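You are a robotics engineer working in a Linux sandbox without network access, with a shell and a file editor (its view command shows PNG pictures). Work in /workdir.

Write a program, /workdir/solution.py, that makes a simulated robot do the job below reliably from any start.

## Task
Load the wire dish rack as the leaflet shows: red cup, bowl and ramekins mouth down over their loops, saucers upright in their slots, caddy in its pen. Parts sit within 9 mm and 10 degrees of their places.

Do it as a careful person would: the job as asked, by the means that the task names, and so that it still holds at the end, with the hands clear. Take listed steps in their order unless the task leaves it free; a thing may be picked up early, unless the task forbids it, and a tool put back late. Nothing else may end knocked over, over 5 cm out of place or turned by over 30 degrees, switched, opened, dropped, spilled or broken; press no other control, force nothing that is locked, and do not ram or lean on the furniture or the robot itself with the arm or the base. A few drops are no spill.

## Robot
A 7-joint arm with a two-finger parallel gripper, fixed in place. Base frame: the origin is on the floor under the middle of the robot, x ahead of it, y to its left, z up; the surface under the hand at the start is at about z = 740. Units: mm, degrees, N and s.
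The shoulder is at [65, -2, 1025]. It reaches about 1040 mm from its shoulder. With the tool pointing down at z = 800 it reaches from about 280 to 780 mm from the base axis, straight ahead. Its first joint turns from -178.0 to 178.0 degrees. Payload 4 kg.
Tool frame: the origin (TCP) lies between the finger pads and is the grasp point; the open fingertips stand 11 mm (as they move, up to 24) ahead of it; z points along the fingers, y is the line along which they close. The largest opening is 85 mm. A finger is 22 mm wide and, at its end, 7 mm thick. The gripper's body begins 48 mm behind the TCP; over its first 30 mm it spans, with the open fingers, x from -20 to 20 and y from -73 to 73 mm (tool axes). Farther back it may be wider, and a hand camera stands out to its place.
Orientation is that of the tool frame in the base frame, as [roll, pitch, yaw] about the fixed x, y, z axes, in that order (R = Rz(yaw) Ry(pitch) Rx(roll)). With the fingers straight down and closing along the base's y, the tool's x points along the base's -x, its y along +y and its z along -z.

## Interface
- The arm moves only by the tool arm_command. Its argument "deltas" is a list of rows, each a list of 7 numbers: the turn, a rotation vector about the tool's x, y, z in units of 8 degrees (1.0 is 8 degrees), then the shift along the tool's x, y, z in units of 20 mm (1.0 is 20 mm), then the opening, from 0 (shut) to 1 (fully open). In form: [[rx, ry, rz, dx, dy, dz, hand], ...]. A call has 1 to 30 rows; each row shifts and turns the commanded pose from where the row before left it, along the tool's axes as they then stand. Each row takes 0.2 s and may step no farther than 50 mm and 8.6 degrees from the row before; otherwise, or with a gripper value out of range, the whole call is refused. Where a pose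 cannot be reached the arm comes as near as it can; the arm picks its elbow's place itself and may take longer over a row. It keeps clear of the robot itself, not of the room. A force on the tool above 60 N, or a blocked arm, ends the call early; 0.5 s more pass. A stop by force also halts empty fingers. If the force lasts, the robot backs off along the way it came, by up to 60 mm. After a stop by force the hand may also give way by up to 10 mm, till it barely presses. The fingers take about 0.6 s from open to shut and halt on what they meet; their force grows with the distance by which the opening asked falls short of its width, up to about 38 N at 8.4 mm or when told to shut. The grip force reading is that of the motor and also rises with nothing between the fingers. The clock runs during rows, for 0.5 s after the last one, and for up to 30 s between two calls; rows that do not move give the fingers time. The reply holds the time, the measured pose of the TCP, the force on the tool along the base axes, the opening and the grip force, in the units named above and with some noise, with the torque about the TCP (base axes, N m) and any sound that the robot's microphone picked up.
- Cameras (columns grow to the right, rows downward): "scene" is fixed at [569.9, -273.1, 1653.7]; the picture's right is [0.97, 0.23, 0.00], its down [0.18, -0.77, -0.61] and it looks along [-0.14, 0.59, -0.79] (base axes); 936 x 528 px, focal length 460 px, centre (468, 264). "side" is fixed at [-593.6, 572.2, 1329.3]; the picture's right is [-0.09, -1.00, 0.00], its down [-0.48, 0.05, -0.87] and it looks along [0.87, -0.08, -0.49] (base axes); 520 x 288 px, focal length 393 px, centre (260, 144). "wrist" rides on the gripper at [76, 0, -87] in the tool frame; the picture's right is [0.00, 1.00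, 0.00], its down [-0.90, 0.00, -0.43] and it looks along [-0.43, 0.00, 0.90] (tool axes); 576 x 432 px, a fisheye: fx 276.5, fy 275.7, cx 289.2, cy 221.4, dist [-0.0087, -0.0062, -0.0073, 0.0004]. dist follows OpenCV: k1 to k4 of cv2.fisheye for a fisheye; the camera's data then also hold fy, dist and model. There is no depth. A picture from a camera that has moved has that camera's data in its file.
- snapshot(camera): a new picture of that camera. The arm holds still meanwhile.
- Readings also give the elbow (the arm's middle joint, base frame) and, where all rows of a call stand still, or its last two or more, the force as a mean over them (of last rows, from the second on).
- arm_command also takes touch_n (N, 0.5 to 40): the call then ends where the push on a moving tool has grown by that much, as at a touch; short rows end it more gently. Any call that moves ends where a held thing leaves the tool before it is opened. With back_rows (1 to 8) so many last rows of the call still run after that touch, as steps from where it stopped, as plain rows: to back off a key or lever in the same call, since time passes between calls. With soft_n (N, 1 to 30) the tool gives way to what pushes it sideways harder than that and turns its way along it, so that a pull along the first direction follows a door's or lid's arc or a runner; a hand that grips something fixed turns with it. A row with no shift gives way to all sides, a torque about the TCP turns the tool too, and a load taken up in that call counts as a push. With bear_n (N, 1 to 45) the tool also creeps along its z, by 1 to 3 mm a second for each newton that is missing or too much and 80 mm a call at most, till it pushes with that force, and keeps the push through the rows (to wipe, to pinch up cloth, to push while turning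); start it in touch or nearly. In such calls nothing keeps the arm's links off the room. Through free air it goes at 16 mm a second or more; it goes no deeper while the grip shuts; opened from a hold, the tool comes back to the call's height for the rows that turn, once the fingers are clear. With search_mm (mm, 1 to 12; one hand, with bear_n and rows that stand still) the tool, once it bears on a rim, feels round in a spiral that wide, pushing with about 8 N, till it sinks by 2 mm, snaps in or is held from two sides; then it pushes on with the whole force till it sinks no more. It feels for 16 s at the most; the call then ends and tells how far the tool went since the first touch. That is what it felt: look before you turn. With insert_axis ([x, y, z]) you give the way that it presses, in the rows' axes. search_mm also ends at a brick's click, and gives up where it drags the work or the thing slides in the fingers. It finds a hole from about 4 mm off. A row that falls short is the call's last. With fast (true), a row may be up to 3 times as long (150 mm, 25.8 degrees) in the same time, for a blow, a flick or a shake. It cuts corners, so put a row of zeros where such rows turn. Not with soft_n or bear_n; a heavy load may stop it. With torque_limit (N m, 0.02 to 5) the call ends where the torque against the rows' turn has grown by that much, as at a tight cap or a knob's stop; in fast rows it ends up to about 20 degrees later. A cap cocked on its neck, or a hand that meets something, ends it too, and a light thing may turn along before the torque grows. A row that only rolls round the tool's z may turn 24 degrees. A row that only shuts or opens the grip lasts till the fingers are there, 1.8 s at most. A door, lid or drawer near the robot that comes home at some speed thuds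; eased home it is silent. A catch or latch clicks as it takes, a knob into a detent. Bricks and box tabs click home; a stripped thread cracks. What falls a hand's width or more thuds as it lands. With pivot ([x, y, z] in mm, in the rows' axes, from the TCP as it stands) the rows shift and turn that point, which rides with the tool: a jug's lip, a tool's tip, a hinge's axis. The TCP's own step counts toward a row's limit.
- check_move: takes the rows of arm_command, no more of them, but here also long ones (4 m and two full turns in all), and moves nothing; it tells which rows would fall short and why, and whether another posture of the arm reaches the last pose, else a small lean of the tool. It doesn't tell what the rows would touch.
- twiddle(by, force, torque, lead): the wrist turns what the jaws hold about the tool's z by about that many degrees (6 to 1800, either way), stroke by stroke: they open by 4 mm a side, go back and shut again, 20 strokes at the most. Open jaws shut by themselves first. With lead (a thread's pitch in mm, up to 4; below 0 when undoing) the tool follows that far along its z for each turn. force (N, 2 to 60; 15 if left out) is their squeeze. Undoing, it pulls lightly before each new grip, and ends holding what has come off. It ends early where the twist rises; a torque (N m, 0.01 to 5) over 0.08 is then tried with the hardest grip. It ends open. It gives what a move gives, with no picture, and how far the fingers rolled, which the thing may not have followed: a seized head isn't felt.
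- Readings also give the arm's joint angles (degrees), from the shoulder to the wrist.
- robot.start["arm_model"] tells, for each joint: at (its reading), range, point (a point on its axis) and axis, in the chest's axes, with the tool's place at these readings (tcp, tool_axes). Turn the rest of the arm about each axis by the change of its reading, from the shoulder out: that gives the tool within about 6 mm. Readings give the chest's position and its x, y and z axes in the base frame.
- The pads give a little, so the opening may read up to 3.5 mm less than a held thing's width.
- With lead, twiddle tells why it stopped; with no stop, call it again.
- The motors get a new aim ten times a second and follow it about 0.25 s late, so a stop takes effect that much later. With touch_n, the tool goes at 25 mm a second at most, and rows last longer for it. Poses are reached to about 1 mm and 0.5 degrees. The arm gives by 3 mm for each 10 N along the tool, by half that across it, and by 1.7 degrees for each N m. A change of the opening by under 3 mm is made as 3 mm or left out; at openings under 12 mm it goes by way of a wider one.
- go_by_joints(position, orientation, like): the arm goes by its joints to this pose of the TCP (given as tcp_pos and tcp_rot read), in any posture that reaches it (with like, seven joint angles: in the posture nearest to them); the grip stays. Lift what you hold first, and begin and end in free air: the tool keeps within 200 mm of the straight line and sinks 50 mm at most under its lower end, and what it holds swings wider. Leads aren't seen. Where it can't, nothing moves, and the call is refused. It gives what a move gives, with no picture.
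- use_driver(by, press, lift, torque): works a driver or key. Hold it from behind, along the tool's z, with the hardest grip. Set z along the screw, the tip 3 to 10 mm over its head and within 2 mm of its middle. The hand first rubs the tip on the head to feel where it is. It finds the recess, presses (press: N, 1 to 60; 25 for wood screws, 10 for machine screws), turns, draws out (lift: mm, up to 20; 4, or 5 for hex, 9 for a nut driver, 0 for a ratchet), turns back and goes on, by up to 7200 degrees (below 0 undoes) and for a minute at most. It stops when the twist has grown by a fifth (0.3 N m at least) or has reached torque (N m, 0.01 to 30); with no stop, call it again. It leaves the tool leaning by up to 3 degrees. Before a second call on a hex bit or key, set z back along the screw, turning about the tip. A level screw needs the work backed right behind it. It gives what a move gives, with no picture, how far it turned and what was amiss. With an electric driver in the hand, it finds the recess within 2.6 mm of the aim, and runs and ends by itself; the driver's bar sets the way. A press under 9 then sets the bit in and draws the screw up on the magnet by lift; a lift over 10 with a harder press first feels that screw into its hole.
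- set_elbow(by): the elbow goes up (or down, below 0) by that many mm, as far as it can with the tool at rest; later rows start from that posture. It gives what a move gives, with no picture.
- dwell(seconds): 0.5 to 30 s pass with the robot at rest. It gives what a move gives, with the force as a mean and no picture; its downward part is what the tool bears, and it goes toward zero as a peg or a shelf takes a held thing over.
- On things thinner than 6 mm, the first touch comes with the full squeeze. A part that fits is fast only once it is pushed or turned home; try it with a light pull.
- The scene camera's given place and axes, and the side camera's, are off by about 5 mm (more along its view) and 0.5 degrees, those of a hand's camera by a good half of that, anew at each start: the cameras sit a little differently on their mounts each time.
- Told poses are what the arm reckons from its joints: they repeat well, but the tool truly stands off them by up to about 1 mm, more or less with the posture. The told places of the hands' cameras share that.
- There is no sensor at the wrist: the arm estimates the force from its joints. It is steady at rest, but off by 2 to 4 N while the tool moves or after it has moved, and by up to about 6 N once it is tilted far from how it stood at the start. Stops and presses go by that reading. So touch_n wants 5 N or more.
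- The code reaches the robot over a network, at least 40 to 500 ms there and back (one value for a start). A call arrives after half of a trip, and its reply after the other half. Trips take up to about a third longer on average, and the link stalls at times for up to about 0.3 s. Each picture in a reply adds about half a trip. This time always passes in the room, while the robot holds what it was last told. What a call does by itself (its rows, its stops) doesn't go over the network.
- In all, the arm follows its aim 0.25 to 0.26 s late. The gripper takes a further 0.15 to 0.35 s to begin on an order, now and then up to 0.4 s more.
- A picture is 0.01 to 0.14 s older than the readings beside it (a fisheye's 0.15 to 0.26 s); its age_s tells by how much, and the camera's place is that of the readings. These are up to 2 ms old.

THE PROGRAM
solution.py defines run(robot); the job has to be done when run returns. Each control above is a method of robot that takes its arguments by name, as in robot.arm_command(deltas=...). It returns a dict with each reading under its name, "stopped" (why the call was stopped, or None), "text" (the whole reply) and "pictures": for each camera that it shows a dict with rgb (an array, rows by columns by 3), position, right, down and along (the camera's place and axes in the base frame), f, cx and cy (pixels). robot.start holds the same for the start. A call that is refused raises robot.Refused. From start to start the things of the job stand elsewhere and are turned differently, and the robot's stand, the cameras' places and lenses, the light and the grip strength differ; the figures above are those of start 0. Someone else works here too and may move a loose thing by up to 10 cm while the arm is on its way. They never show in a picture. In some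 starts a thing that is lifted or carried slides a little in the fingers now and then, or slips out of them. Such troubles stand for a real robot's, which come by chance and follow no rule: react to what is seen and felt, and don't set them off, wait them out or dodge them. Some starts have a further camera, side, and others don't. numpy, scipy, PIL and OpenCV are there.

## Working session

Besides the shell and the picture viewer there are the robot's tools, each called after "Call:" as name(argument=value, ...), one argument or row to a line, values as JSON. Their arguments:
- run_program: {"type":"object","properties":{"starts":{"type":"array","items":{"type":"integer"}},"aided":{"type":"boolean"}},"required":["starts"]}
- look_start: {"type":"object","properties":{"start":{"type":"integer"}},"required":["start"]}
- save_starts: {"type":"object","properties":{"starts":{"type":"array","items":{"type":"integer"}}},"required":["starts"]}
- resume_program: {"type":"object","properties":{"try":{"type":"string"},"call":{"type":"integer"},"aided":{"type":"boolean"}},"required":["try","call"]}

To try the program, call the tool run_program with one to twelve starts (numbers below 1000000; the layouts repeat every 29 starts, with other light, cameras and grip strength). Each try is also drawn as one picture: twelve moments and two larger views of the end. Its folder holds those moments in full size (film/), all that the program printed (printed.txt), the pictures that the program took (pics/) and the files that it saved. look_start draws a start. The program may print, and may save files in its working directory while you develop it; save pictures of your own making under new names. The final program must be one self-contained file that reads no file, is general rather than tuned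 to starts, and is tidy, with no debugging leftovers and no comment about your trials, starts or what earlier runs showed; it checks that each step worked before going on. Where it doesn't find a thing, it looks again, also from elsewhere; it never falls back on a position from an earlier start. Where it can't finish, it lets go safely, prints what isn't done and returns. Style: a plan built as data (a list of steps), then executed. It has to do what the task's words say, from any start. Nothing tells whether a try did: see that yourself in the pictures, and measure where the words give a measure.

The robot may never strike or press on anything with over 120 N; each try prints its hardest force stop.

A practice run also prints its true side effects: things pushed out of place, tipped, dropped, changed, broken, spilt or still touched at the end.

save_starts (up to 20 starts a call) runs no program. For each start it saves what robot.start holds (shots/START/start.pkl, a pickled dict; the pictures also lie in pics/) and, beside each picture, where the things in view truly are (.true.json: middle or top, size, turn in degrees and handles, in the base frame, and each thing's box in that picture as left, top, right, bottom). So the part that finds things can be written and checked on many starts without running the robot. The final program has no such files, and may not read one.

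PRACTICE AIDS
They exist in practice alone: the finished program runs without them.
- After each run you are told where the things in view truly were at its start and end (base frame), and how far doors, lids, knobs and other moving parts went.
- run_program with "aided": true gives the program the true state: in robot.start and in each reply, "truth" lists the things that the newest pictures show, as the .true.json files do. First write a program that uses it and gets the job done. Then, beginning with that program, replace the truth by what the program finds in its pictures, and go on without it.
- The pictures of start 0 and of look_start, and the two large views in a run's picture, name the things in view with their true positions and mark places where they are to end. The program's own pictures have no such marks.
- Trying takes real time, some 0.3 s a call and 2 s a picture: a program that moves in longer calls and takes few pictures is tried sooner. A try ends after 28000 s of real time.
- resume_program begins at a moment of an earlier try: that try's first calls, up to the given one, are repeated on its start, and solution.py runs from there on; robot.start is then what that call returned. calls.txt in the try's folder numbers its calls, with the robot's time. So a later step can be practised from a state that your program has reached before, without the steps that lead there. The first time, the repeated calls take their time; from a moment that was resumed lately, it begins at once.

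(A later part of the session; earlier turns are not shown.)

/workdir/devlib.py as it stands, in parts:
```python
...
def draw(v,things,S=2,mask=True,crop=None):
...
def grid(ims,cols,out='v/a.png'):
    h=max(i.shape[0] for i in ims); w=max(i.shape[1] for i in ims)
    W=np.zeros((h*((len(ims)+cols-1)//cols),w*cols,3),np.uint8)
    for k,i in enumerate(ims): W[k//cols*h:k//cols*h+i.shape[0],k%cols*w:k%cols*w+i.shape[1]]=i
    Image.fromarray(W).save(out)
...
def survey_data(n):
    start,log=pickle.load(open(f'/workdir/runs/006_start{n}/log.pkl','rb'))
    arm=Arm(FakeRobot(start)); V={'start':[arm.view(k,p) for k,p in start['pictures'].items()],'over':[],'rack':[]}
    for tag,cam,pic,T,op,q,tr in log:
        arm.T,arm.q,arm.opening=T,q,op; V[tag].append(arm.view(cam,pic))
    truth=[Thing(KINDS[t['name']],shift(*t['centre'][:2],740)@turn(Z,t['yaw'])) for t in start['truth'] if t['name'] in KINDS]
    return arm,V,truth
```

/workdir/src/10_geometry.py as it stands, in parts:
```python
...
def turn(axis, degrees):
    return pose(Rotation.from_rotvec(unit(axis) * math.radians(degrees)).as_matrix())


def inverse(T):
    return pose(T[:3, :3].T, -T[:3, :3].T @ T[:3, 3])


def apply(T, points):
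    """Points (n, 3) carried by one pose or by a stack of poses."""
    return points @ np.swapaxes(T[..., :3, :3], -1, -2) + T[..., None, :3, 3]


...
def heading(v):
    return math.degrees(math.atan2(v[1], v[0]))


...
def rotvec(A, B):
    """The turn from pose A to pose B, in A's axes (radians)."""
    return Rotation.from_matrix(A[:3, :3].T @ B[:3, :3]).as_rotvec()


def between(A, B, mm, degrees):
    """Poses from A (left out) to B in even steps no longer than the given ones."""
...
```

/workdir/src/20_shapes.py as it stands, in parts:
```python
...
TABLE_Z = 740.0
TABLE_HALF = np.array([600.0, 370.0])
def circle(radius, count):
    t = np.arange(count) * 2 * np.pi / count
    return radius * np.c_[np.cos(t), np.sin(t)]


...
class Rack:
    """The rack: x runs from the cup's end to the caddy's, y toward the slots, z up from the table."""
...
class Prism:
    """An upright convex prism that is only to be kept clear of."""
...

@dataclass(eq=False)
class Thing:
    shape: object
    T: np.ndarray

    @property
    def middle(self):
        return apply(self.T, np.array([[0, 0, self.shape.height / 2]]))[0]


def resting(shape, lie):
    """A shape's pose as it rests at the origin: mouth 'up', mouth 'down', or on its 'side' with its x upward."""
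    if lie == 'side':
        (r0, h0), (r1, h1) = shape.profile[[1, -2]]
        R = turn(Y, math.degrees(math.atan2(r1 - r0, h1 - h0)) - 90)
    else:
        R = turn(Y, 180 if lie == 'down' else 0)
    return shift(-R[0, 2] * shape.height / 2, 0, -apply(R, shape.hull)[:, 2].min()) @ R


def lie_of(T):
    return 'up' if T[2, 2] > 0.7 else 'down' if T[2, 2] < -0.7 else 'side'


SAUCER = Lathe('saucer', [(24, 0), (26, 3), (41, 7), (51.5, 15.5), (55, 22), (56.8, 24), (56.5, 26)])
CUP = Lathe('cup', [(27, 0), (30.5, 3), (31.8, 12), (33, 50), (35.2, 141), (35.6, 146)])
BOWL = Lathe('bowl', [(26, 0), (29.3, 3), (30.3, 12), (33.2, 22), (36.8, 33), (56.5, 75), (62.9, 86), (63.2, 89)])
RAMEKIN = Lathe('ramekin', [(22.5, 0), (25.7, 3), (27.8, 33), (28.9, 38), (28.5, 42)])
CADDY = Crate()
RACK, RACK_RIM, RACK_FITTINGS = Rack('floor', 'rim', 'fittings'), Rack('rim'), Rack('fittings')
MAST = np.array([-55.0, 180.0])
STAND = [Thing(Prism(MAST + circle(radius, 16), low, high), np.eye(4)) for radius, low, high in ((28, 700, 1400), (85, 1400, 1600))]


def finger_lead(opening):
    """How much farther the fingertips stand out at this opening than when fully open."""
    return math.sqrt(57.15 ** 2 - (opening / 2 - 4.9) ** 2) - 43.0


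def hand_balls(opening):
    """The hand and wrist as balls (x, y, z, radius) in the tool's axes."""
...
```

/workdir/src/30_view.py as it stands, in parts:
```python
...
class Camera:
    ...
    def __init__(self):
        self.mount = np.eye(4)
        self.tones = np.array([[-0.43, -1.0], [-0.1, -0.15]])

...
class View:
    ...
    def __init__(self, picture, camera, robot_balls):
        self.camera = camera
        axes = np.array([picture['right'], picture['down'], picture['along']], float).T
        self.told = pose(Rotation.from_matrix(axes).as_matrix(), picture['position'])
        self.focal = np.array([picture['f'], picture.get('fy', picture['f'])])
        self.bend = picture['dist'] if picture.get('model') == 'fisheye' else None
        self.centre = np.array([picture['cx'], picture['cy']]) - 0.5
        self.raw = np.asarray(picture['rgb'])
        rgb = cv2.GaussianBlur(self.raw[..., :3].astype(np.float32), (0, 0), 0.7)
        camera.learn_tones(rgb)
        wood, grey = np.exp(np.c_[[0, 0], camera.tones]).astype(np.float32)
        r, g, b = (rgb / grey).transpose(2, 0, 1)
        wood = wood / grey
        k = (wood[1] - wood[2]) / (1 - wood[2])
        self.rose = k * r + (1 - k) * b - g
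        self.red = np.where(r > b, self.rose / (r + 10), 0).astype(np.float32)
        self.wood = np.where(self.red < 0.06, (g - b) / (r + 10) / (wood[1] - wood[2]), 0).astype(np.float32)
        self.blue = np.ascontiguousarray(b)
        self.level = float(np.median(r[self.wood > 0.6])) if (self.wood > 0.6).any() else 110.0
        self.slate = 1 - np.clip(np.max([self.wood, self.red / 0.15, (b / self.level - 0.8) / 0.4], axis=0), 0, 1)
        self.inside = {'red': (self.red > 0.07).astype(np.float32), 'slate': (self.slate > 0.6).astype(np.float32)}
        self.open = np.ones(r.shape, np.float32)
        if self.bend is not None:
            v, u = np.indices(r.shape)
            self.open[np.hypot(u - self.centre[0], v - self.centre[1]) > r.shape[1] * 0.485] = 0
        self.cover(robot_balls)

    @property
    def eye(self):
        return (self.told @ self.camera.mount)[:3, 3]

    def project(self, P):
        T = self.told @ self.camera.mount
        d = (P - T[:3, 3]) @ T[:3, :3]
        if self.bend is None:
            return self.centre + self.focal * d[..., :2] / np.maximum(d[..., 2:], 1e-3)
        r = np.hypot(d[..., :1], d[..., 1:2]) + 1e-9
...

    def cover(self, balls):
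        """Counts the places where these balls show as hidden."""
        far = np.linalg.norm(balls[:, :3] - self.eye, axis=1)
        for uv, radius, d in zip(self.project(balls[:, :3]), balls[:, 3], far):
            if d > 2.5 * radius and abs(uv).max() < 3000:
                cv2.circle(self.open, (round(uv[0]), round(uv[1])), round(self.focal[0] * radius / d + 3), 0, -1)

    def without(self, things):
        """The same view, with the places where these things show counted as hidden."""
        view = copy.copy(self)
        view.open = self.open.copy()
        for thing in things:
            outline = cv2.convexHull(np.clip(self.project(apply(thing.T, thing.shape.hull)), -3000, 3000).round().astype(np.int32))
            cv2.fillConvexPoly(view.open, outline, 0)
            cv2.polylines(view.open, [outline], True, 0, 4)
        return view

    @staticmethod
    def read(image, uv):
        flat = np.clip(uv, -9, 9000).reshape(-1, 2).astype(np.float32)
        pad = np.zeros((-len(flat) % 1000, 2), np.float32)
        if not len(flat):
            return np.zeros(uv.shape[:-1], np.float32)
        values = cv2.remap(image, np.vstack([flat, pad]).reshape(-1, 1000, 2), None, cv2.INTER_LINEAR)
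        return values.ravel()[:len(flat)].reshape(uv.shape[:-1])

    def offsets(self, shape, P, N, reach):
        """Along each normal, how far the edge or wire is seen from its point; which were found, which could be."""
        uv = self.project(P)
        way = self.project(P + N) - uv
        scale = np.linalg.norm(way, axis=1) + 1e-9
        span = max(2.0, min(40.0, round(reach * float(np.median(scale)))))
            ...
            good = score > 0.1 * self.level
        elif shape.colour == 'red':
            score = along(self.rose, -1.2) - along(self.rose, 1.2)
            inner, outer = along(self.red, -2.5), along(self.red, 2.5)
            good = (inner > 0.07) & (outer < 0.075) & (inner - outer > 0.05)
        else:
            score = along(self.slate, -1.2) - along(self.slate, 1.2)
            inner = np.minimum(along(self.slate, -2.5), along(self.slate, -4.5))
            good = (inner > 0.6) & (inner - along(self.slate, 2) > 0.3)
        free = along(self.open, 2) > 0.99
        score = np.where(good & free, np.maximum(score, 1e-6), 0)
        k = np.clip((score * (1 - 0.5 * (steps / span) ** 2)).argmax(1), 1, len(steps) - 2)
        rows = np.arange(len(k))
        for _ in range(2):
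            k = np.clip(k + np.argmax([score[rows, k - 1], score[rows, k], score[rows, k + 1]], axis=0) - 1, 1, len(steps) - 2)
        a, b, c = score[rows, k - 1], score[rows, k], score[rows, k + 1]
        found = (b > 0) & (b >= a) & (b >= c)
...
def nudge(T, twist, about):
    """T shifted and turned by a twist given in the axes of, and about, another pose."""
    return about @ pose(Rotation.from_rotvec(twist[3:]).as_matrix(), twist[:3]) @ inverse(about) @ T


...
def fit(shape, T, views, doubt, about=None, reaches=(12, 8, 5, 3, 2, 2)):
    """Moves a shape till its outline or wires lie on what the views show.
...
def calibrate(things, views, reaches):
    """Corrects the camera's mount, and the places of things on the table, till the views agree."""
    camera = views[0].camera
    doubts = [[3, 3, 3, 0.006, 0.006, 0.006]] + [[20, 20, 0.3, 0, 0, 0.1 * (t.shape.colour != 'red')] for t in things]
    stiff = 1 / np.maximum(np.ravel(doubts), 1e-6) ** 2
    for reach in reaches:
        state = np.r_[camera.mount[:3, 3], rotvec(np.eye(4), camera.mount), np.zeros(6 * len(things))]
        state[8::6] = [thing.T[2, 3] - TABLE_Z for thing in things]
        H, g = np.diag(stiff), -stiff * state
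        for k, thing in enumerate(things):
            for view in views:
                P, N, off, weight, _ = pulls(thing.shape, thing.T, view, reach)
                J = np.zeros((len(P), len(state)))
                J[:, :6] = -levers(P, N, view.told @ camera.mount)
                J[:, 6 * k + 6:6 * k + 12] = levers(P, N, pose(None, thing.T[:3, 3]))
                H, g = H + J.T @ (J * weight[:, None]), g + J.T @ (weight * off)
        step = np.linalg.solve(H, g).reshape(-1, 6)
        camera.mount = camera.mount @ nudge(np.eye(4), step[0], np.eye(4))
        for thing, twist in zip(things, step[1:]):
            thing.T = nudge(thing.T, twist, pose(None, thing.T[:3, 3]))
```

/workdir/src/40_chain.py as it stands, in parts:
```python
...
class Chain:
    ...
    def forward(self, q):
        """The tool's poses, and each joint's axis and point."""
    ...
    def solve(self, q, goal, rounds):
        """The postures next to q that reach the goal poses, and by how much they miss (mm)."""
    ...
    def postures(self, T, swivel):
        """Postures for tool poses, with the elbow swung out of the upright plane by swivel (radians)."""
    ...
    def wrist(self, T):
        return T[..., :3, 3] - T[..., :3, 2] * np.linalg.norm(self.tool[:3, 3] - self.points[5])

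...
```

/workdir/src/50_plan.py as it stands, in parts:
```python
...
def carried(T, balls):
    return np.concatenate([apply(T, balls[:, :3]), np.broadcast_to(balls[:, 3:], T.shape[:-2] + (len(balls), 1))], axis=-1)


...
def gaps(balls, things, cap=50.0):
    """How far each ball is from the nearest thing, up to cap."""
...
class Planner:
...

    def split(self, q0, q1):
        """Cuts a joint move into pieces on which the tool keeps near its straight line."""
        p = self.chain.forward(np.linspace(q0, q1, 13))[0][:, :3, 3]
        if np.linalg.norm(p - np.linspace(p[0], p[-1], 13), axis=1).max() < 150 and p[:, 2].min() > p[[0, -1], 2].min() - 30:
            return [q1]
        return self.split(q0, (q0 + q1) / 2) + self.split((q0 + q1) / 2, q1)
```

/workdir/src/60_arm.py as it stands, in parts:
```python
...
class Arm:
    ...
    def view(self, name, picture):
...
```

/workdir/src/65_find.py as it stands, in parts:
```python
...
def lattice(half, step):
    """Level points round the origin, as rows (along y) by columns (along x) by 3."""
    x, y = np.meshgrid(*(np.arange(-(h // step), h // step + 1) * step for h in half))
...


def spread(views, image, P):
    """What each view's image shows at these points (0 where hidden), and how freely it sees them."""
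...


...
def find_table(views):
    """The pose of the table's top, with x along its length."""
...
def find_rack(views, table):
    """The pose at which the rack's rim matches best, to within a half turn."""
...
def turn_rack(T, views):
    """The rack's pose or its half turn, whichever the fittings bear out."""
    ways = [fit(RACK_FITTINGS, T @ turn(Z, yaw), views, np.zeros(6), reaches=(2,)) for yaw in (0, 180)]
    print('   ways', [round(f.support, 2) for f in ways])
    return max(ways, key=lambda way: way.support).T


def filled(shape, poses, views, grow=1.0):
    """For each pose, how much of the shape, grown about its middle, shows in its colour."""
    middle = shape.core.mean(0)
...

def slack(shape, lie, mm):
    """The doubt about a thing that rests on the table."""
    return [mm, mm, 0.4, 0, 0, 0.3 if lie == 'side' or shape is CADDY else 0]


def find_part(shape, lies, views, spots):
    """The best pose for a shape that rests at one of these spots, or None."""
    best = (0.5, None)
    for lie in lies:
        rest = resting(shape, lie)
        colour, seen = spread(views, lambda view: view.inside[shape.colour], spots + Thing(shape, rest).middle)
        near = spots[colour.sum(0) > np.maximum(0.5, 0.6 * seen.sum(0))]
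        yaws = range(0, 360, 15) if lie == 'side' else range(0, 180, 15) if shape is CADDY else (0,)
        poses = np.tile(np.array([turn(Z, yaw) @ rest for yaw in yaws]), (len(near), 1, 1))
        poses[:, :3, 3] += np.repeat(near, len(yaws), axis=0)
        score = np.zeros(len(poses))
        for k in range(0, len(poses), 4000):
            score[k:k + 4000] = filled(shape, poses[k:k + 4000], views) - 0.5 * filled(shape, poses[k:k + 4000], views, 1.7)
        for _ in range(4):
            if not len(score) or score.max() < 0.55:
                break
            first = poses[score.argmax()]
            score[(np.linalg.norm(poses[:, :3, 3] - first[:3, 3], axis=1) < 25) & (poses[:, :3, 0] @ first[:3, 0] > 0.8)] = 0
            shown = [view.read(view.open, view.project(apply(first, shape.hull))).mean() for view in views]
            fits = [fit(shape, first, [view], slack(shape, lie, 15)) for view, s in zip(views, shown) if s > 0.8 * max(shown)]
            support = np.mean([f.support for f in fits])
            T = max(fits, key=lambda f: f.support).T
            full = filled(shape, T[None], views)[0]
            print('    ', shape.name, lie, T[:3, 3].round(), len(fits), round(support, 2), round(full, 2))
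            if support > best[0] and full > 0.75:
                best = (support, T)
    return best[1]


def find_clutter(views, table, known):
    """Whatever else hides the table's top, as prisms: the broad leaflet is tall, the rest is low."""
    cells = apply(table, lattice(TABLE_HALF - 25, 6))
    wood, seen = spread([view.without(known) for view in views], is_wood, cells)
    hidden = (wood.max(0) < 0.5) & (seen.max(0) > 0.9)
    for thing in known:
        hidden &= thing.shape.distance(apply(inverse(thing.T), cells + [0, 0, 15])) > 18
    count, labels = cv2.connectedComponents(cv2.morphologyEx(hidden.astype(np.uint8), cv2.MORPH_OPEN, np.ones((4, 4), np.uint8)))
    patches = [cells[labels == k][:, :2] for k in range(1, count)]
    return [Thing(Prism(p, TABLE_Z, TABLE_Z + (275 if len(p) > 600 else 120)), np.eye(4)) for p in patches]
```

View /workdir/v/a.png

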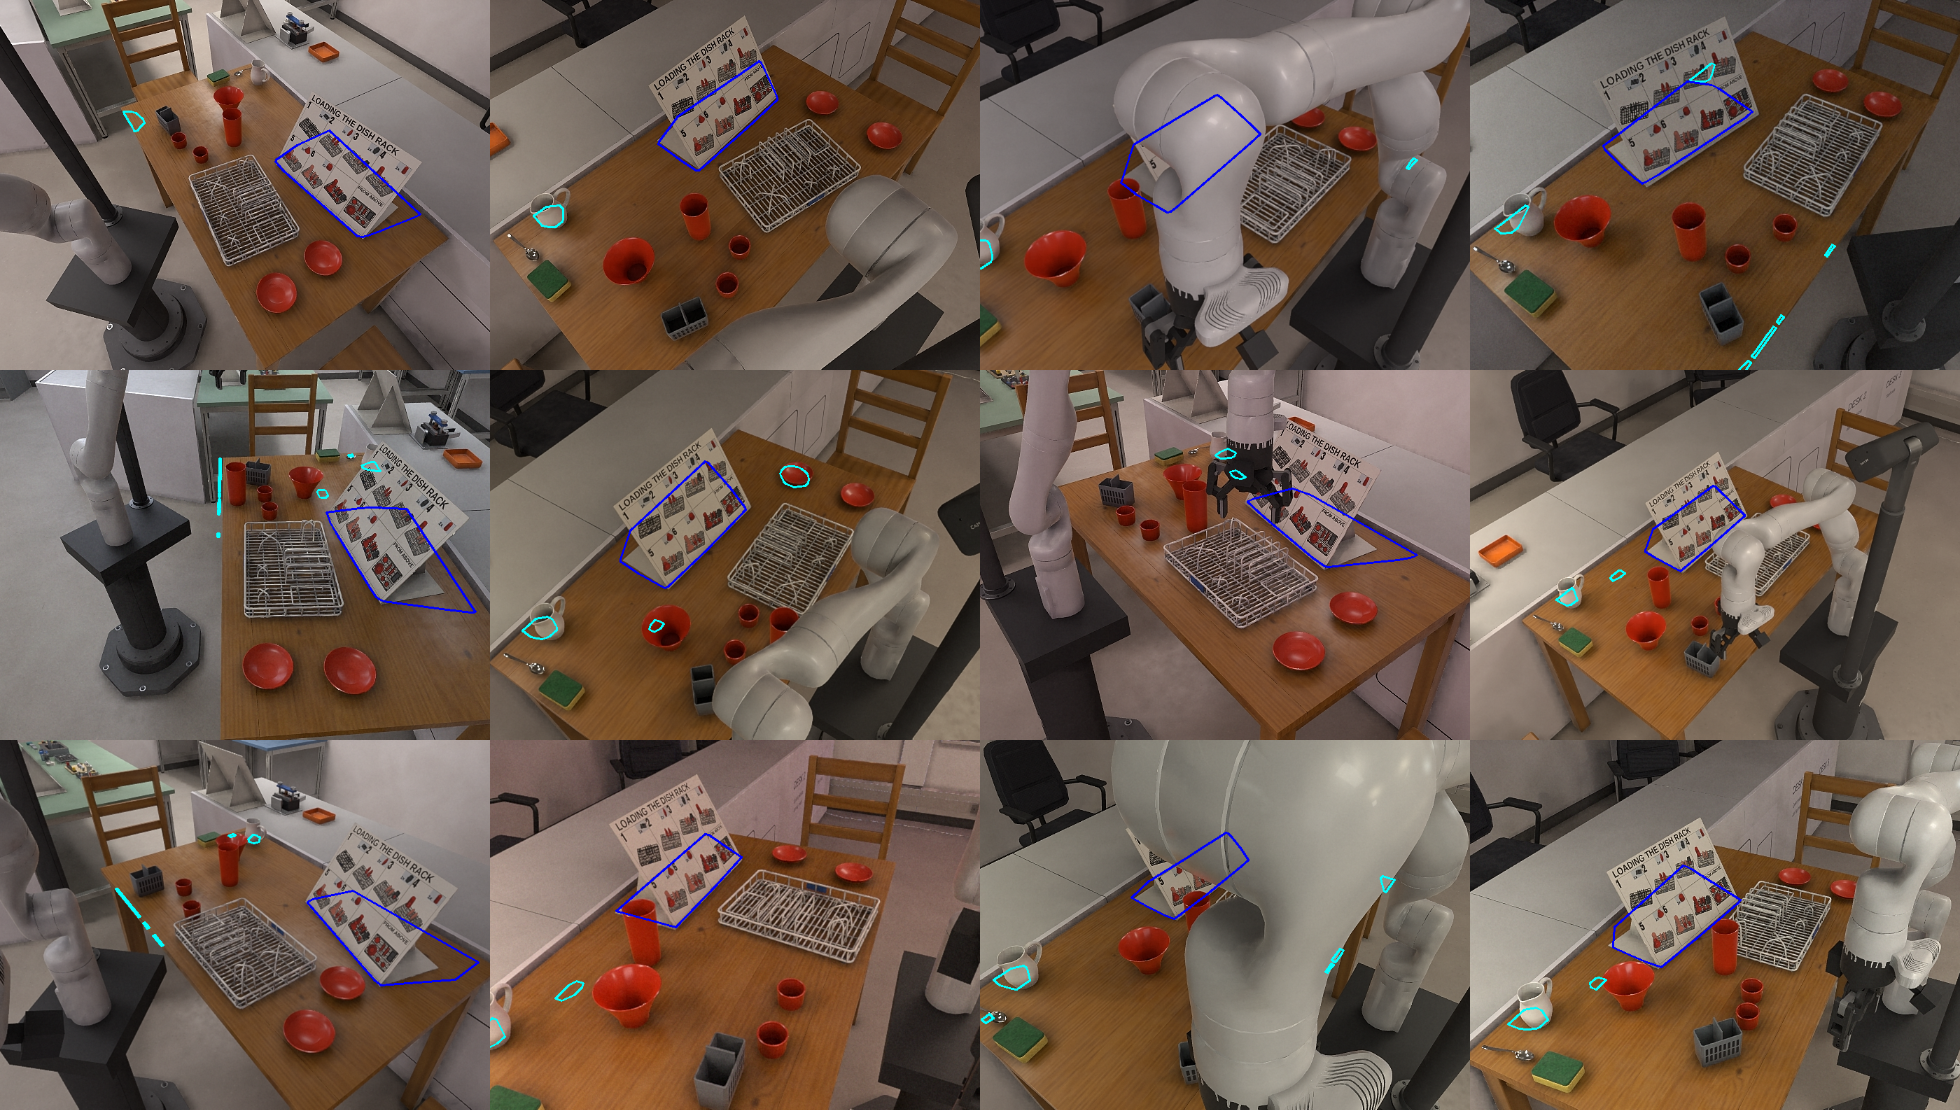

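```bash
cd /workdir; python3 - <<'E'
p='src/20_shapes.py'; s=open(p).read()
s=s.replace("RACK, RACK_RIM, RACK_FITTINGS = Rack('floor', 'rim', 'fittings'), Rack('rim'), Rack('fittings')\n",
"RACK, RACK_TOP = Rack('floor', 'rim', 'fittings'), Rack('rim', 'fittings')\nRACK_RIM, RACK_FITTINGS = Rack('rim'), Rack('fittings')\n")
open(p,'w').write(s)
p='src/30_view.py'; s=open(p).read()
s=s.replace("doubts = [[3, 3, 3, 0.006","doubts = [[3, 3, 6, 0.006")
open(p,'w').write(s)
p='src/40_chain.py'; s=open(p).read()
a=s.index('    @staticmethod\n    def link_balls')
s=s[:a]+'''    @staticmethod
    def link_balls(points):
        """The upper arm and the forearm as balls."""
        s = np.linspace(0, 1, 9)[1:, None]
        centres = np.concatenate([points[:, None, a] + s * (points[:, None, b] - points[:, None, a]) for a, b in ((1, 3), (3, 5))], axis=1)
        return np.concatenate([centres, np.full(centres.shape[:2] + (1,), 55.0)], axis=2)
'''
open(p,'w').write(s)

p='src/50_plan.py'; s=open(p).read()
a=s.index('@dataclass\nclass Option'); b=s.index('    def split(')
s=s[:a]+'''@dataclass
class Option:
    """One way to do something: straight tool moves, given in the axes of any of several sites."""

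    path: list
    opening: float
    sites: np.ndarray
    costs: object = 0.0
    extra: np.ndarray = field(default_factory=lambda: np.zeros((0, 4)))
    grip: np.ndarray = None


@dataclass
class Choice:
    cost: float
    option: Option
    site: np.ndarray
    q: np.ndarray


class Planner:
    """Ranks options by how clear they keep of things and of the joints' limits, and finds routes to them."""

    LEAST, WANTED = 4.0, 20.0

    def __init__(self, chain):
        self.chain = chain
        self.body = STAND + [Thing(Prism(chain.hub[:2] + circle(60, 16), 700, chain.hub[2] + 55), np.eye(4))]

    def rank(self, options, things, q_now):
        """The workable pairs of option and site, the best first."""
        found = []
        for option in options:
            path = np.concatenate([option.path[0][None]] + [between(a, b, 25, 10) for a, b in zip(option.path, option.path[1:])])
            reach = np.linalg.norm(apply(option.sites, self.chain.wrist(path)) - self.chain.hub, axis=2)
            costs = option.costs + np.maximum(0, 330 - reach.min(1)) / 60 + np.maximum(0, reach.max(1) - 660) / 50
            order = np.argsort(costs)
            order = order[((reach.min(1) > 255) & (reach.max(1) < 728))[order]]
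            swept = carried(path, hand_balls(option.opening)).reshape(-1, 4)
            swept = swept[np.unique(np.round(swept / [3, 3, 1, 1] / np.maximum(1, swept[:, 3:] / 6)), axis=0, return_index=True)[1]]
            kept = []
            for k in range(0, len(order), 120):
                some = order[k:k + 120]
                balls = carried(option.sites[some], np.vstack([swept, option.extra]))
                gap = gaps(balls, things + self.body, self.WANTED).min(1)
                good = (gap >= self.LEAST) & ((balls[:, :len(swept)] @ [0, 0, 1, -1]).min(1) > TABLE_Z + 1)
                if good.any():
                    tight = 4 * (1 - gap[good] / self.WANTED) ** 2
                    kept += self.track(option, path, some[good], costs[some[good]] + tight, things, q_now)
                if len(kept) > 250:
                    break
            found += kept
        return sorted(found, key=lambda choice: choice.cost)

    def track(self, option, path, some, costs, things, q_now):
        """Follows the path at each site from several postures; returns those that get through."""
        swivels = np.radians([0, 25, -25] if len(some) > 20 else [0, 20, -20, 45, -45])
        sites, swivel = np.repeat(option.sites[some], len(swivels), axis=0), np.tile(swivels, len(some))
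        first, miss = self.chain.postures(sites @ path[0], swivel)
        q, room, gap = first, np.full(len(first), 180.0), np.full(len(first), 40.0)
        for T in path:
            q, off = self.chain.solve(q, sites @ T, 2)
            miss, room = np.maximum(miss, off), np.minimum(room, self.chain.room(q))
            gap = np.minimum(gap, gaps(self.chain.link_balls(self.chain.forward(q)[2]), things + STAND).min(1))
        costs = (np.repeat(costs, len(swivels)) + 4 * np.maximum(0, 1 - room / 25) ** 2 + abs(swivel)
                 + 0.35 * abs(first - q_now).max(1) + (40 - gap) / 15)
        return [Choice(costs[k], option, sites[k], first[k]) for k in np.flatnonzero((miss < 2) & (room > 4) & (gap > 12))]

    def route(self, q0, q1, hand, things, height):
        """Postures to go through by the joints, from this height up as low as keeps clear of things, or None."""
        ends = np.array([q0, q1])
        T = self.chain.forward(ends)[0]
        lowest = (carried(T, hand) @ [0, 0, 1, -1]).min(1) - TABLE_Z
        for level in (h for h in (0, 110, 140, 175, 220, 300) if h >= height):
            raised = T.copy()
            raised[:, 2, 3] += np.maximum(0, level - lowest)
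            high, miss = self.chain.solve(ends, raised, 6)
            high = np.clip(high, self.chain.low + 0.07, self.chain.high - 0.07)
            stops = [q0] + [q for q, low in zip(high, lowest) if level > low + 10] + [q1]
            if miss.max() < 80 and all(self.clear(a, b, hand, things) for a, b in zip(stops, stops[1:])):
                return [q for a, b in zip(stops, stops[1:]) for q in self.split(a, b)]
        return None

    def clear(self, q0, q1, hand, things):
        count = 3 + int(np.degrees(abs(q1 - q0).max()) / 2)
        T, _, points = self.chain.forward(np.linspace(q0, q1, count))
        balls = carried(T, hand)
        gap = np.minimum(gaps(balls, things + self.body, 30), balls[..., 2] - balls[..., 3] - TABLE_Z).min(1)
        gap = np.minimum(gap, gaps(self.chain.link_balls(points), things + STAND, 30).min(1))
        near_end = np.minimum(gap[0] + np.linalg.norm(T[:, :3, 3] - T[0, :3, 3], axis=1) / 8,
                              gap[-1] + np.linalg.norm(T[:, :3, 3] - T[-1, :3, 3], axis=1) / 8)
        return bool((gap >= np.minimum(np.minimum(25, near_end), max(gap[0], gap[-1], 12)) - 3).all())

'''+s[b:]
open(p,'w').write(s)

p='src/65_find.py'; s=open(p).read()
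a=s.index("            shown = [view.read"); b=s.index('def find_clutter')
s=s[:a]+'''            found = fit(shape, first, views, slack(shape, lie, 15))
            if found.support > best[0] and filled(shape, found.T[None], views)[0] > 0.75:
                best = (found.support, found.T)
    return best[1]


'''+s[b:]
a=s.index('def find_clutter')
s=s[:a]+'''def find_clutter(views, others, table, known):
    """Whatever else hides the table's top, as prisms: the broad leaflet is tall, the rest is low.

    A small patch where the other views show wood is only glare.
    """
    cells = apply(table, lattice(TABLE_HALF - 10, 6))
    wood, seen = spread([view.without(known) for view in views], is_wood, cells)
    hidden = (wood.max(0) < 0.5) & (seen.max(0) > 0.9)
    hidden &= gaps(np.dstack([cells + [0, 0, 15], np.zeros(hidden.shape)]), known) > 18
    solid = cv2.morphologyEx(hidden.astype(np.uint8), cv2.MORPH_OPEN, np.ones((5, 5), np.uint8), borderValue=0)
    count, labels = cv2.connectedComponents(solid)
    patches = [cells[labels == k] for k in range(1, count)]
    return [Thing(Prism(p[:, :2], TABLE_Z, TABLE_Z + (275 if len(p) > 600 else 120)), np.eye(4))
            for p in patches if len(p) > 600 or spread(others, is_wood, p)[0].max(0).mean() < 0.8]
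'''
s=s.replace("    print('   ways', [round(f.support, 2) for f in ways])\n","")
open(p,'w').write(s)
E
cat > t1.py <<'E'
from devlib import *
import time
rng=np.random.default_rng(0)
for n in map(int,sys.argv[1:]):
    arm,V,truth=survey_data(n); t=time.time(); print('==',n,end=' ')
    table=find_table(V['start']+V['over']); W=V['over'][:5]; allv=W+V['rack']; c=arm.cameras['wrist']
    rack=Thing(RACK_RIM,find_rack(W,table)); calibrate([rack],allv,(14,12,10,8,6,4,3)); rack=Thing(RACK,turn_rack(rack.T,allv)); calibrate([rack],allv,(4,3,2,2)); good=c.mount.copy(); R=rack.T
    print('rack',(R[:3,3]-truth[0].T[:3,3]).round(1),round(heading(R[:3,0])-heading(truth[0].T[:3,0]),1),round(fit(RACK,R,allv,[0]*6,reaches=(2,)).support,2),c.mount[:3,3].round(1),np.degrees(rotvec(np.eye(4),c.mount)),end=' ')
    spots=apply(table,lattice(TABLE_HALF+10,8)).reshape(-1,3); known=[]
    for shape in (BOWL,CUP,SAUCER,SAUCER,RAMEKIN,RAMEKIN,CADDY):
        T=find_part(shape,['up'],[v.without(known+([rack] if shape is CADDY else [])) for v in allv],spots)
        if T is None: print('MISSING',shape.name); continue
        known.append(Thing(shape,T))
    print('parts',max(min(np.linalg.norm(k.T[:3,3]-x.T[:3,3]) for x in truth if x.shape is k.shape) for k in known).round(1),end=' ')
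    cl=find_clutter(allv,[V['start'][0]]+V['start'][2:],table,known+[rack]); print(len(cl),round(time.time()-t,1),end=' ')
    out=[]
    for k in range(6):
        c.mount=good@nudge(np.eye(4),rng.normal(size=6)*[4,4,8,.008,.008,.008],np.eye(4))
        rack=Thing(RACK_RIM,find_rack(W,table)); calibrate([rack],allv,(14,12,10,8,6,4,3)); rack=Thing(RACK,turn_rack(rack.T,allv)); calibrate([rack],allv,(4,3,2,2))
        out.append(np.linalg.norm((c.mount-good)[:3,3]).round(1))
    print(np.array(out))
E
python3 t1.py 0 1 4 8 9 14 17 18 22 23 24 28
```

```text
== 0 rack [ 0.  -1.3  0. ] -0.4 0.86 [-3.4 -0.7  4.8] [ 0.3   0.17 -0.11] MISSING caddy
parts 1.7 3 1.8 [ 0.  0. 10.  0.  0.  0.]
== 1 rack [-0.5  0.9  0. ] -0.1 0.84 [-2.2 -0.2  0.7] [ 0.03  0.38 -0.02] parts 2.0 2 1.8 [ 0.5 11.8 10.7  0.   0.  14.6]
== 4 rack [ 0.  -0.1  0. ] 0.4 0.85 [ 1.  -1.2  2.5] [ 0.24 -0.01 -0.49] parts 2.1 3 1.8 [ 0.  14.3  0.   0.   0.   0. ]
== 8 rack [-0.5 -1.1 -0. ] -0.0 0.88 [ 0.6  1.4 -4.7] [ 0.03  0.39 -0.2 ] parts 1.4 3 1.8 [10.3  0.   0.  10.6  0.   0. ]
== 9 rack [ 0.4 -0.2  0. ] 0.5 0.85 [1.  2.3 4.2] [0.03 0.22 0.1 ] parts 1.3 4 1.8 [16.5  0.   5.2  0.   0.   0.1]
== 14 rack [-0.8 -0.2  0. ] 0.4 0.81 [-0.8  4.4 11.7] [0.09 0.1  0.19] MISSING saucer
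parts 1.4 3 1.7 [ 0.  11.2  0.   0.   0.   0. ]
== 17 rack [-0.5 -0.3 -0. ] 0.5 0.85 [-0.5 -0.4 -4.6] [ 0.05 -0.17  0.  ] parts 1.0 2 1.8 [14.3  0.   0.   7.7  6.6  6.1]
== 18 rack [-1.1  1.1 -0. ] 0.5 0.87 [ 2.9 -0.1 -6.2] [ 0.23 -0.23 -0.26] parts 2.6 1 1.6 [ 0.  10.4  0.   8.1 14.  29.6]
== 22 rack [0.1 0.7 0. ] 0.0 0.86 [ 1.8 -0.  -0.1] [-0.16 -0.16 -0.11] parts 1.4 5 1.8 [ 0.   0.  14.3  0.   0.   0. ]
== 23 rack [-0.3  0.6  0. ] -0.2 0.85 [-0.5 -3.3 -1.4] [-0.55  0.17  0.11] parts 1.4 3 1.9 [0.  0.  0.  0.  6.1 0. ]
== 24 rack [-0.8  0.4 -0. ] 0.3 0.86 [-2.5  1.7 -2.6] [ 0.12 -0.17  0.32] parts 2.2 3 1.8 [10.9  0.  15.6  0.   0.   0. ]
== 28 rack [-0.2 -0.6  0. ] 0.0 0.85 [ 3.2 -0.8  2.8] [-0.06 -0.22  0.15] parts 1.0 2 1.8 [ 0. 17.  0.  0.  0.  0.]
```

```bash
cd /workdir; cat > t2.py <<'E'
from devlib import *
ims=[]
g=lambda a:np.dstack([np.clip(a*255,0,255).astype(np.uint8)]*3)
for n,k in ((14,6),(0,7)):
    arm,V,truth=survey_data(n); W=V['over'][:5]; allv=W+V['rack']
    table=find_table(V['start']+V['over'])
    rack=Thing(RACK_RIM,find_rack(W,table)); calibrate([rack],allv,(14,12,10,8,6,4,3)); rack=Thing(RACK,turn_rack(rack.T,allv)); calibrate([rack],allv,(4,3,2,2))
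    t=truth[k]; print(t.shape.name,t.T[:3,3],apply(inverse(table),t.T[None,:3,3]),filled(t.shape,t.T[None],allv),filled(t.shape,t.T[None],allv,1.7))
    for v in allv:
        f=fit(t.shape,t.T,[v],[0]*6,reaches=(3,)); print('  %.2f %.2f'%(f.support,f.visible),filled(t.shape,t.T[None],[v]))
        if f.visible>.2:
            c=v.project(t.middle).astype(int)
            for im in (draw(v,[(t.shape,t.T)],S=1),g(v.inside[t.shape.colour])):
                ims.append(cv2.resize(np.pad(im,((99,99),(99,99),(0,0)))[c[1]+39:c[1]+159,c[0]+39:c[0]+159],(300,300)))
grid(ims,6)
E
python3 t2.py
```

```text
saucer [ 600. -523.  740.] [[-483.  -20.    0.]] [0.69] [0.19]
  1.00 1.00 [1.]
  0.90 0.76 [0.73]
  1.00 1.00 [1.]
  0.00 0.00 [0.]
  0.00 0.68 [0.]
  0.23 0.31 [0.1]
  0.00 0.00 [0.]
  0.00 0.00 [0.]
caddy [-29. 628. 740.] [[356.7 210.    0. ]] [0.67] [0.26]
  0.75 1.00 [0.91]
  0.00 0.00 [0.]
  0.00 0.00 [0.]
  0.00 0.00 [0.]
  0.00 0.00 [0.]
  0.00 0.00 [0.]
  0.22 0.58 [0.33]
  0.00 0.00 [0.]
```

View /workdir/v/a.png

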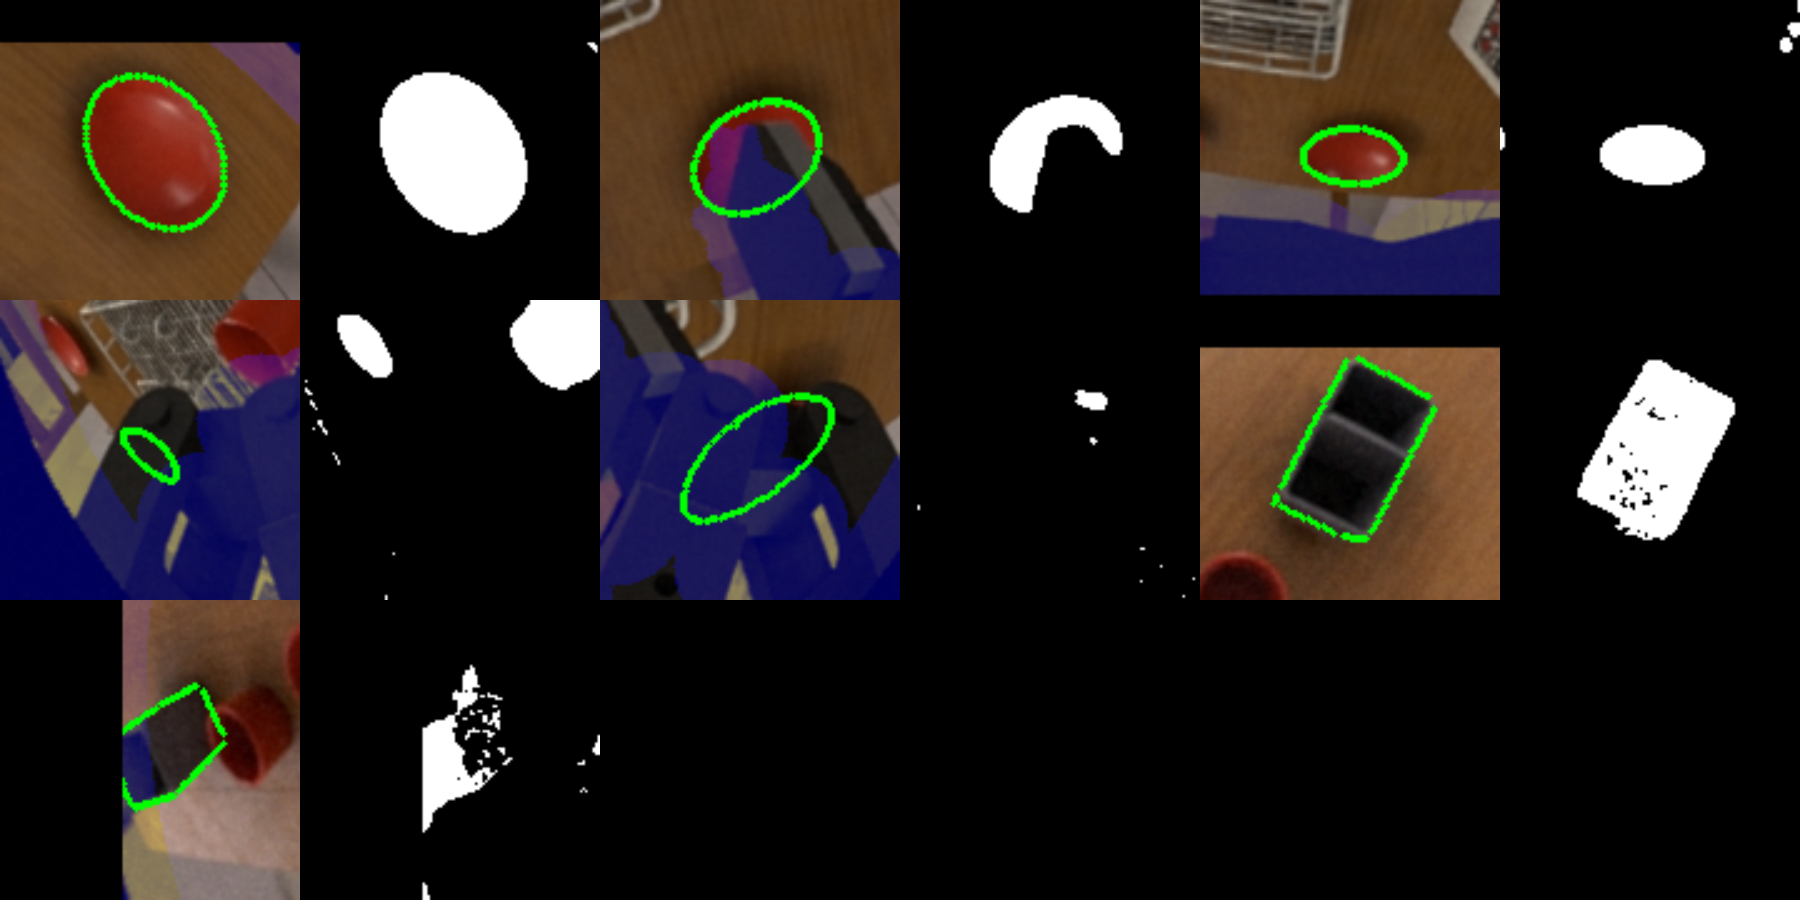

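```bash
cd /workdir; python3 - <<'E'
p='src/30_view.py'; s=open(p).read()
a=s.index("        self.open = np.ones(r.shape"); b=s.index("    @property\n    def eye")
s=s[:a]+'''        self.lens = np.ones(r.shape, np.float32)
        if self.bend is not None:
            v, u = np.indices(r.shape)
            self.lens[np.hypot(u - self.centre[0], v - self.centre[1]) > r.shape[1] * 0.485] = 0
        self.balls = robot_balls
        self.open = self.without([]).open

'''+s[b:]
a=s.index("    def cover(self"); b=s.index("        for thing in things:\n            outline")
s=s[:a]+'''    def without(self, things):
        """The same view, with the places where the robot and these things show counted as hidden."""
        view = copy.copy(self)
        view.open = self.lens.copy()
        far = np.linalg.norm(self.balls[:, :3] - self.eye, axis=1)
        for (u, v), radius, d in zip(self.project(self.balls[:, :3]), self.balls[:, 3], far):
            if d > 2.5 * radius and max(abs(u), abs(v)) < 3000:
                cv2.circle(view.open, (round(u), round(v)), round(self.focal[0] * (radius + self.camera.slack) / d + 1), 0, -1)
'''+s[b:]
s=s.replace('''        self.mount = np.eye(4)
''','''        self.mount, self.slack = np.eye(4), 6.0
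''')
s=s.replace("(self.slate > 0.6).astype","(self.slate > 0.5).astype").replace("good = (inner > 0.6) &","good = (inner > 0.45) &")
open(p,'w').write(s)

p='src/65_find.py'; s=open(p).read()
a=s.index("def slack("); b=s.index('def find_clutter')
s=s[:a]+'''def on_table(shape, T, mm, up=0.4):
    """The doubt about a thing that rests on the table."""
    return [mm, mm, up, 0, 0, 0.3 if lie_of(T) == 'side' or shape is CADDY else 0]


def guesses(shape, lie, views, spots):
    """The few poses at these spots in which a shape would best fill a patch of its colour."""
    rest = resting(shape, lie)
    colour, seen = spread(views, lambda view: view.inside[shape.colour], spots + Thing(shape, rest).middle)
    near = spots[colour.sum(0) > np.maximum(0.5, 0.45 * seen.sum(0))]
    yaws = range(0, 360, 15) if lie == 'side' else range(0, 180, 15) if shape is CADDY else (0,)
    poses = np.tile(np.array([turn(Z, yaw) @ rest for yaw in yaws]), (len(near), 1, 1))
    poses[:, :3, 3] += np.repeat(near, len(yaws), axis=0)
    score = np.zeros(len(poses))
    for k in range(0, len(poses), 4000):
        score[k:k + 4000] = filled(shape, poses[k:k + 4000], views) - 0.5 * filled(shape, poses[k:k + 4000], views, 1.7)
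    for _ in range(5):
        if not len(score) or score.max() < 0.45:
            return
        T = poses[score.argmax()]
        score[(np.linalg.norm(poses[:, :3, 3] - T[:3, 3], axis=1) < 25) & (poses[:, :3, 0] @ T[:3, 0] > 0.8)] = 0
        yield T


def clearest(shape, T, views, count):
    """The views that show a thing largest and least hidden."""
    def worth(view):
        uv = view.project(apply(T, shape.hull))
        return view.read(view.open, uv).mean() ** 4 / np.linalg.norm(view.eye - T[:3, 3])

    ranked = sorted(views, key=worth, reverse=True)[:count]
    return [view for view in ranked if worth(view) >= 0.3 * worth(ranked[0])]


def find_part(shape, lies, views, spots):
    """The best fit for a shape that rests at one of these spots, or None."""
    loose = views[0].camera.slack > 2
    fits = [fit(shape, T, clearest(shape, T, views, 1 if loose else 3), on_table(shape, T, 15, 8 if loose else 0.4))
            for lie in lies for T in guesses(shape, lie, views, spots)]
    fits = [f for f in fits if f.support > 0.55 and f.visible > 0.4 and filled(shape, f.T[None], views)[0] > 0.65]
    return max(fits, key=lambda f: f.support, default=None)


'''+s[b:]
open(p,'w').write(s)
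E
cat > t1.py <<'E'
from devlib import *
import time
rng=np.random.default_rng(0)
def parts(views,rack,spots):
    known=[]; sup=[]
    for shape in (BOWL,CUP,SAUCER,SAUCER,RAMEKIN,RAMEKIN,CADDY):
        f=find_part(shape,['up'],[v.without(known+([rack] if shape is CADDY else [])) for v in views],spots)
        if f is not None: known.append(Thing(shape,f.T)); sup.append(f.support)
    return known,sup
for n in map(int,sys.argv[1:]):
    arm,V,truth=survey_data(n); t=time.time(); print('==',n,end=' ')
    table=find_table(V['start']+V['over']); W=V['over'][:5]; allv=W+V['rack']; c=arm.cameras['wrist']
    spots=apply(table,lattice(TABLE_HALF+10,8)).reshape(-1,3); out=[]
    for k in range(7):
        c.slack=6
        if k: c.mount=good@nudge(np.eye(4),rng.normal(size=6)*[4,4,8,.008,.008,.008],np.eye(4))
        rack=Thing(RACK_RIM,find_rack(W,table)); known,sup=parts(W,rack,spots)
        calibrate(known,allv,(14,10,7,5)); calibrate(known+[rack],allv,(10,8,6,4,3)); rack=Thing(RACK,turn_rack(rack.T,allv)); calibrate(known+[rack],allv,(4,3,2,2))
        if k==0:
            good=c.mount.copy(); c.slack=1; known,sup=parts(allv,rack,spots)
            print(np.round(sup,2),max(min(np.linalg.norm(k.T[:3,3]-x.T[:3,3]) for x in truth if x.shape is k.shape) for k in known).round(1),end=' ')
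        else: out.append((len(known),float(np.linalg.norm((c.mount-good)[:3,3]).round(1))))
    print(out)
E
python3 t1.py 0 1 4 8 9 14 > o1.txt & python3 t1.py 17 18 22 23 24 28 > o2.txt; wait; cat o1.txt o2.txt
```

```text
== 0 [1.   1.   1.   1.   0.99 0.95 0.76] 3.5 [(7, 0.0), (7, 0.0), (7, 0.1), (7, 0.0), (7, 0.0), (7, 0.0)]
== 1 [1.   1.   1.   1.   0.99 1.   0.74] 2.0 [(7, 0.0), (7, 0.3), (7, 0.2), (7, 0.3), (7, 0.0), (7, 1.1)]
== 4 [1.   1.   1.   0.99 0.95 0.96 0.96] 1.0 [(7, 0.0), (7, 0.3), (7, 0.3), (7, 0.0), (7, 0.0), (7, 0.0)]
== 8 [1.   0.99 1.   1.   0.99 0.98 0.81] 1.2 [(7, 0.0), (7, 0.0), (7, 0.0), (7, 0.0), (7, 0.0), (7, 0.0)]
== 9 [1.   0.99 1.   1.   0.97 0.98 0.79] 1.4 [(7, 0.0), (7, 0.0), (7, 0.1), (7, 0.0), (7, 0.0), (7, 0.0)]
== 14 [1.   1.   1.   1.   1.   0.93 0.82] 1.5 [(7, 0.0), (7, 0.4), (7, 0.0), (7, 0.0), (7, 0.0), (7, 0.0)]
== 17 [0.99 1.   1.   1.   0.99 0.94 0.77] 1.1 [(7, 0.0), (7, 0.0), (7, 0.0), (7, 0.0), (7, 0.0), (7, 0.0)]
== 18 [1.   1.   1.   1.   1.   0.99 0.85] 2.8 [(7, 0.0), (7, 0.0), (7, 0.1), (7, 0.4), (7, 0.0), (7, 0.3)]
== 22 [1.   1.   1.   1.   1.   0.97 0.82] 1.9 [(7, 0.0), (7, 0.0), (7, 0.0), (7, 0.0), (7, 0.0), (7, 0.0)]
== 23 [0.99 1.   1.   1.   1.   0.97 0.89] 1.3 [(7, 0.0), (7, 0.2), (7, 0.7), (7, 0.0), (7, 0.0), (7, 0.0)]
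== 24 [1.   0.99 1.   1.   1.   0.98 0.97] 2.4 [(7, 0.0), (7, 0.1), (7, 0.0), (7, 0.0), (7, 0.1), (7, 0.1)]
== 28 [1.   1.   1.   0.99 0.95 0.97 0.85] 1.1 [(7, 0.0), (7, 0.1), (7, 0.1), (7, 0.0), (7, 0.0), (7, 0.0)]
```

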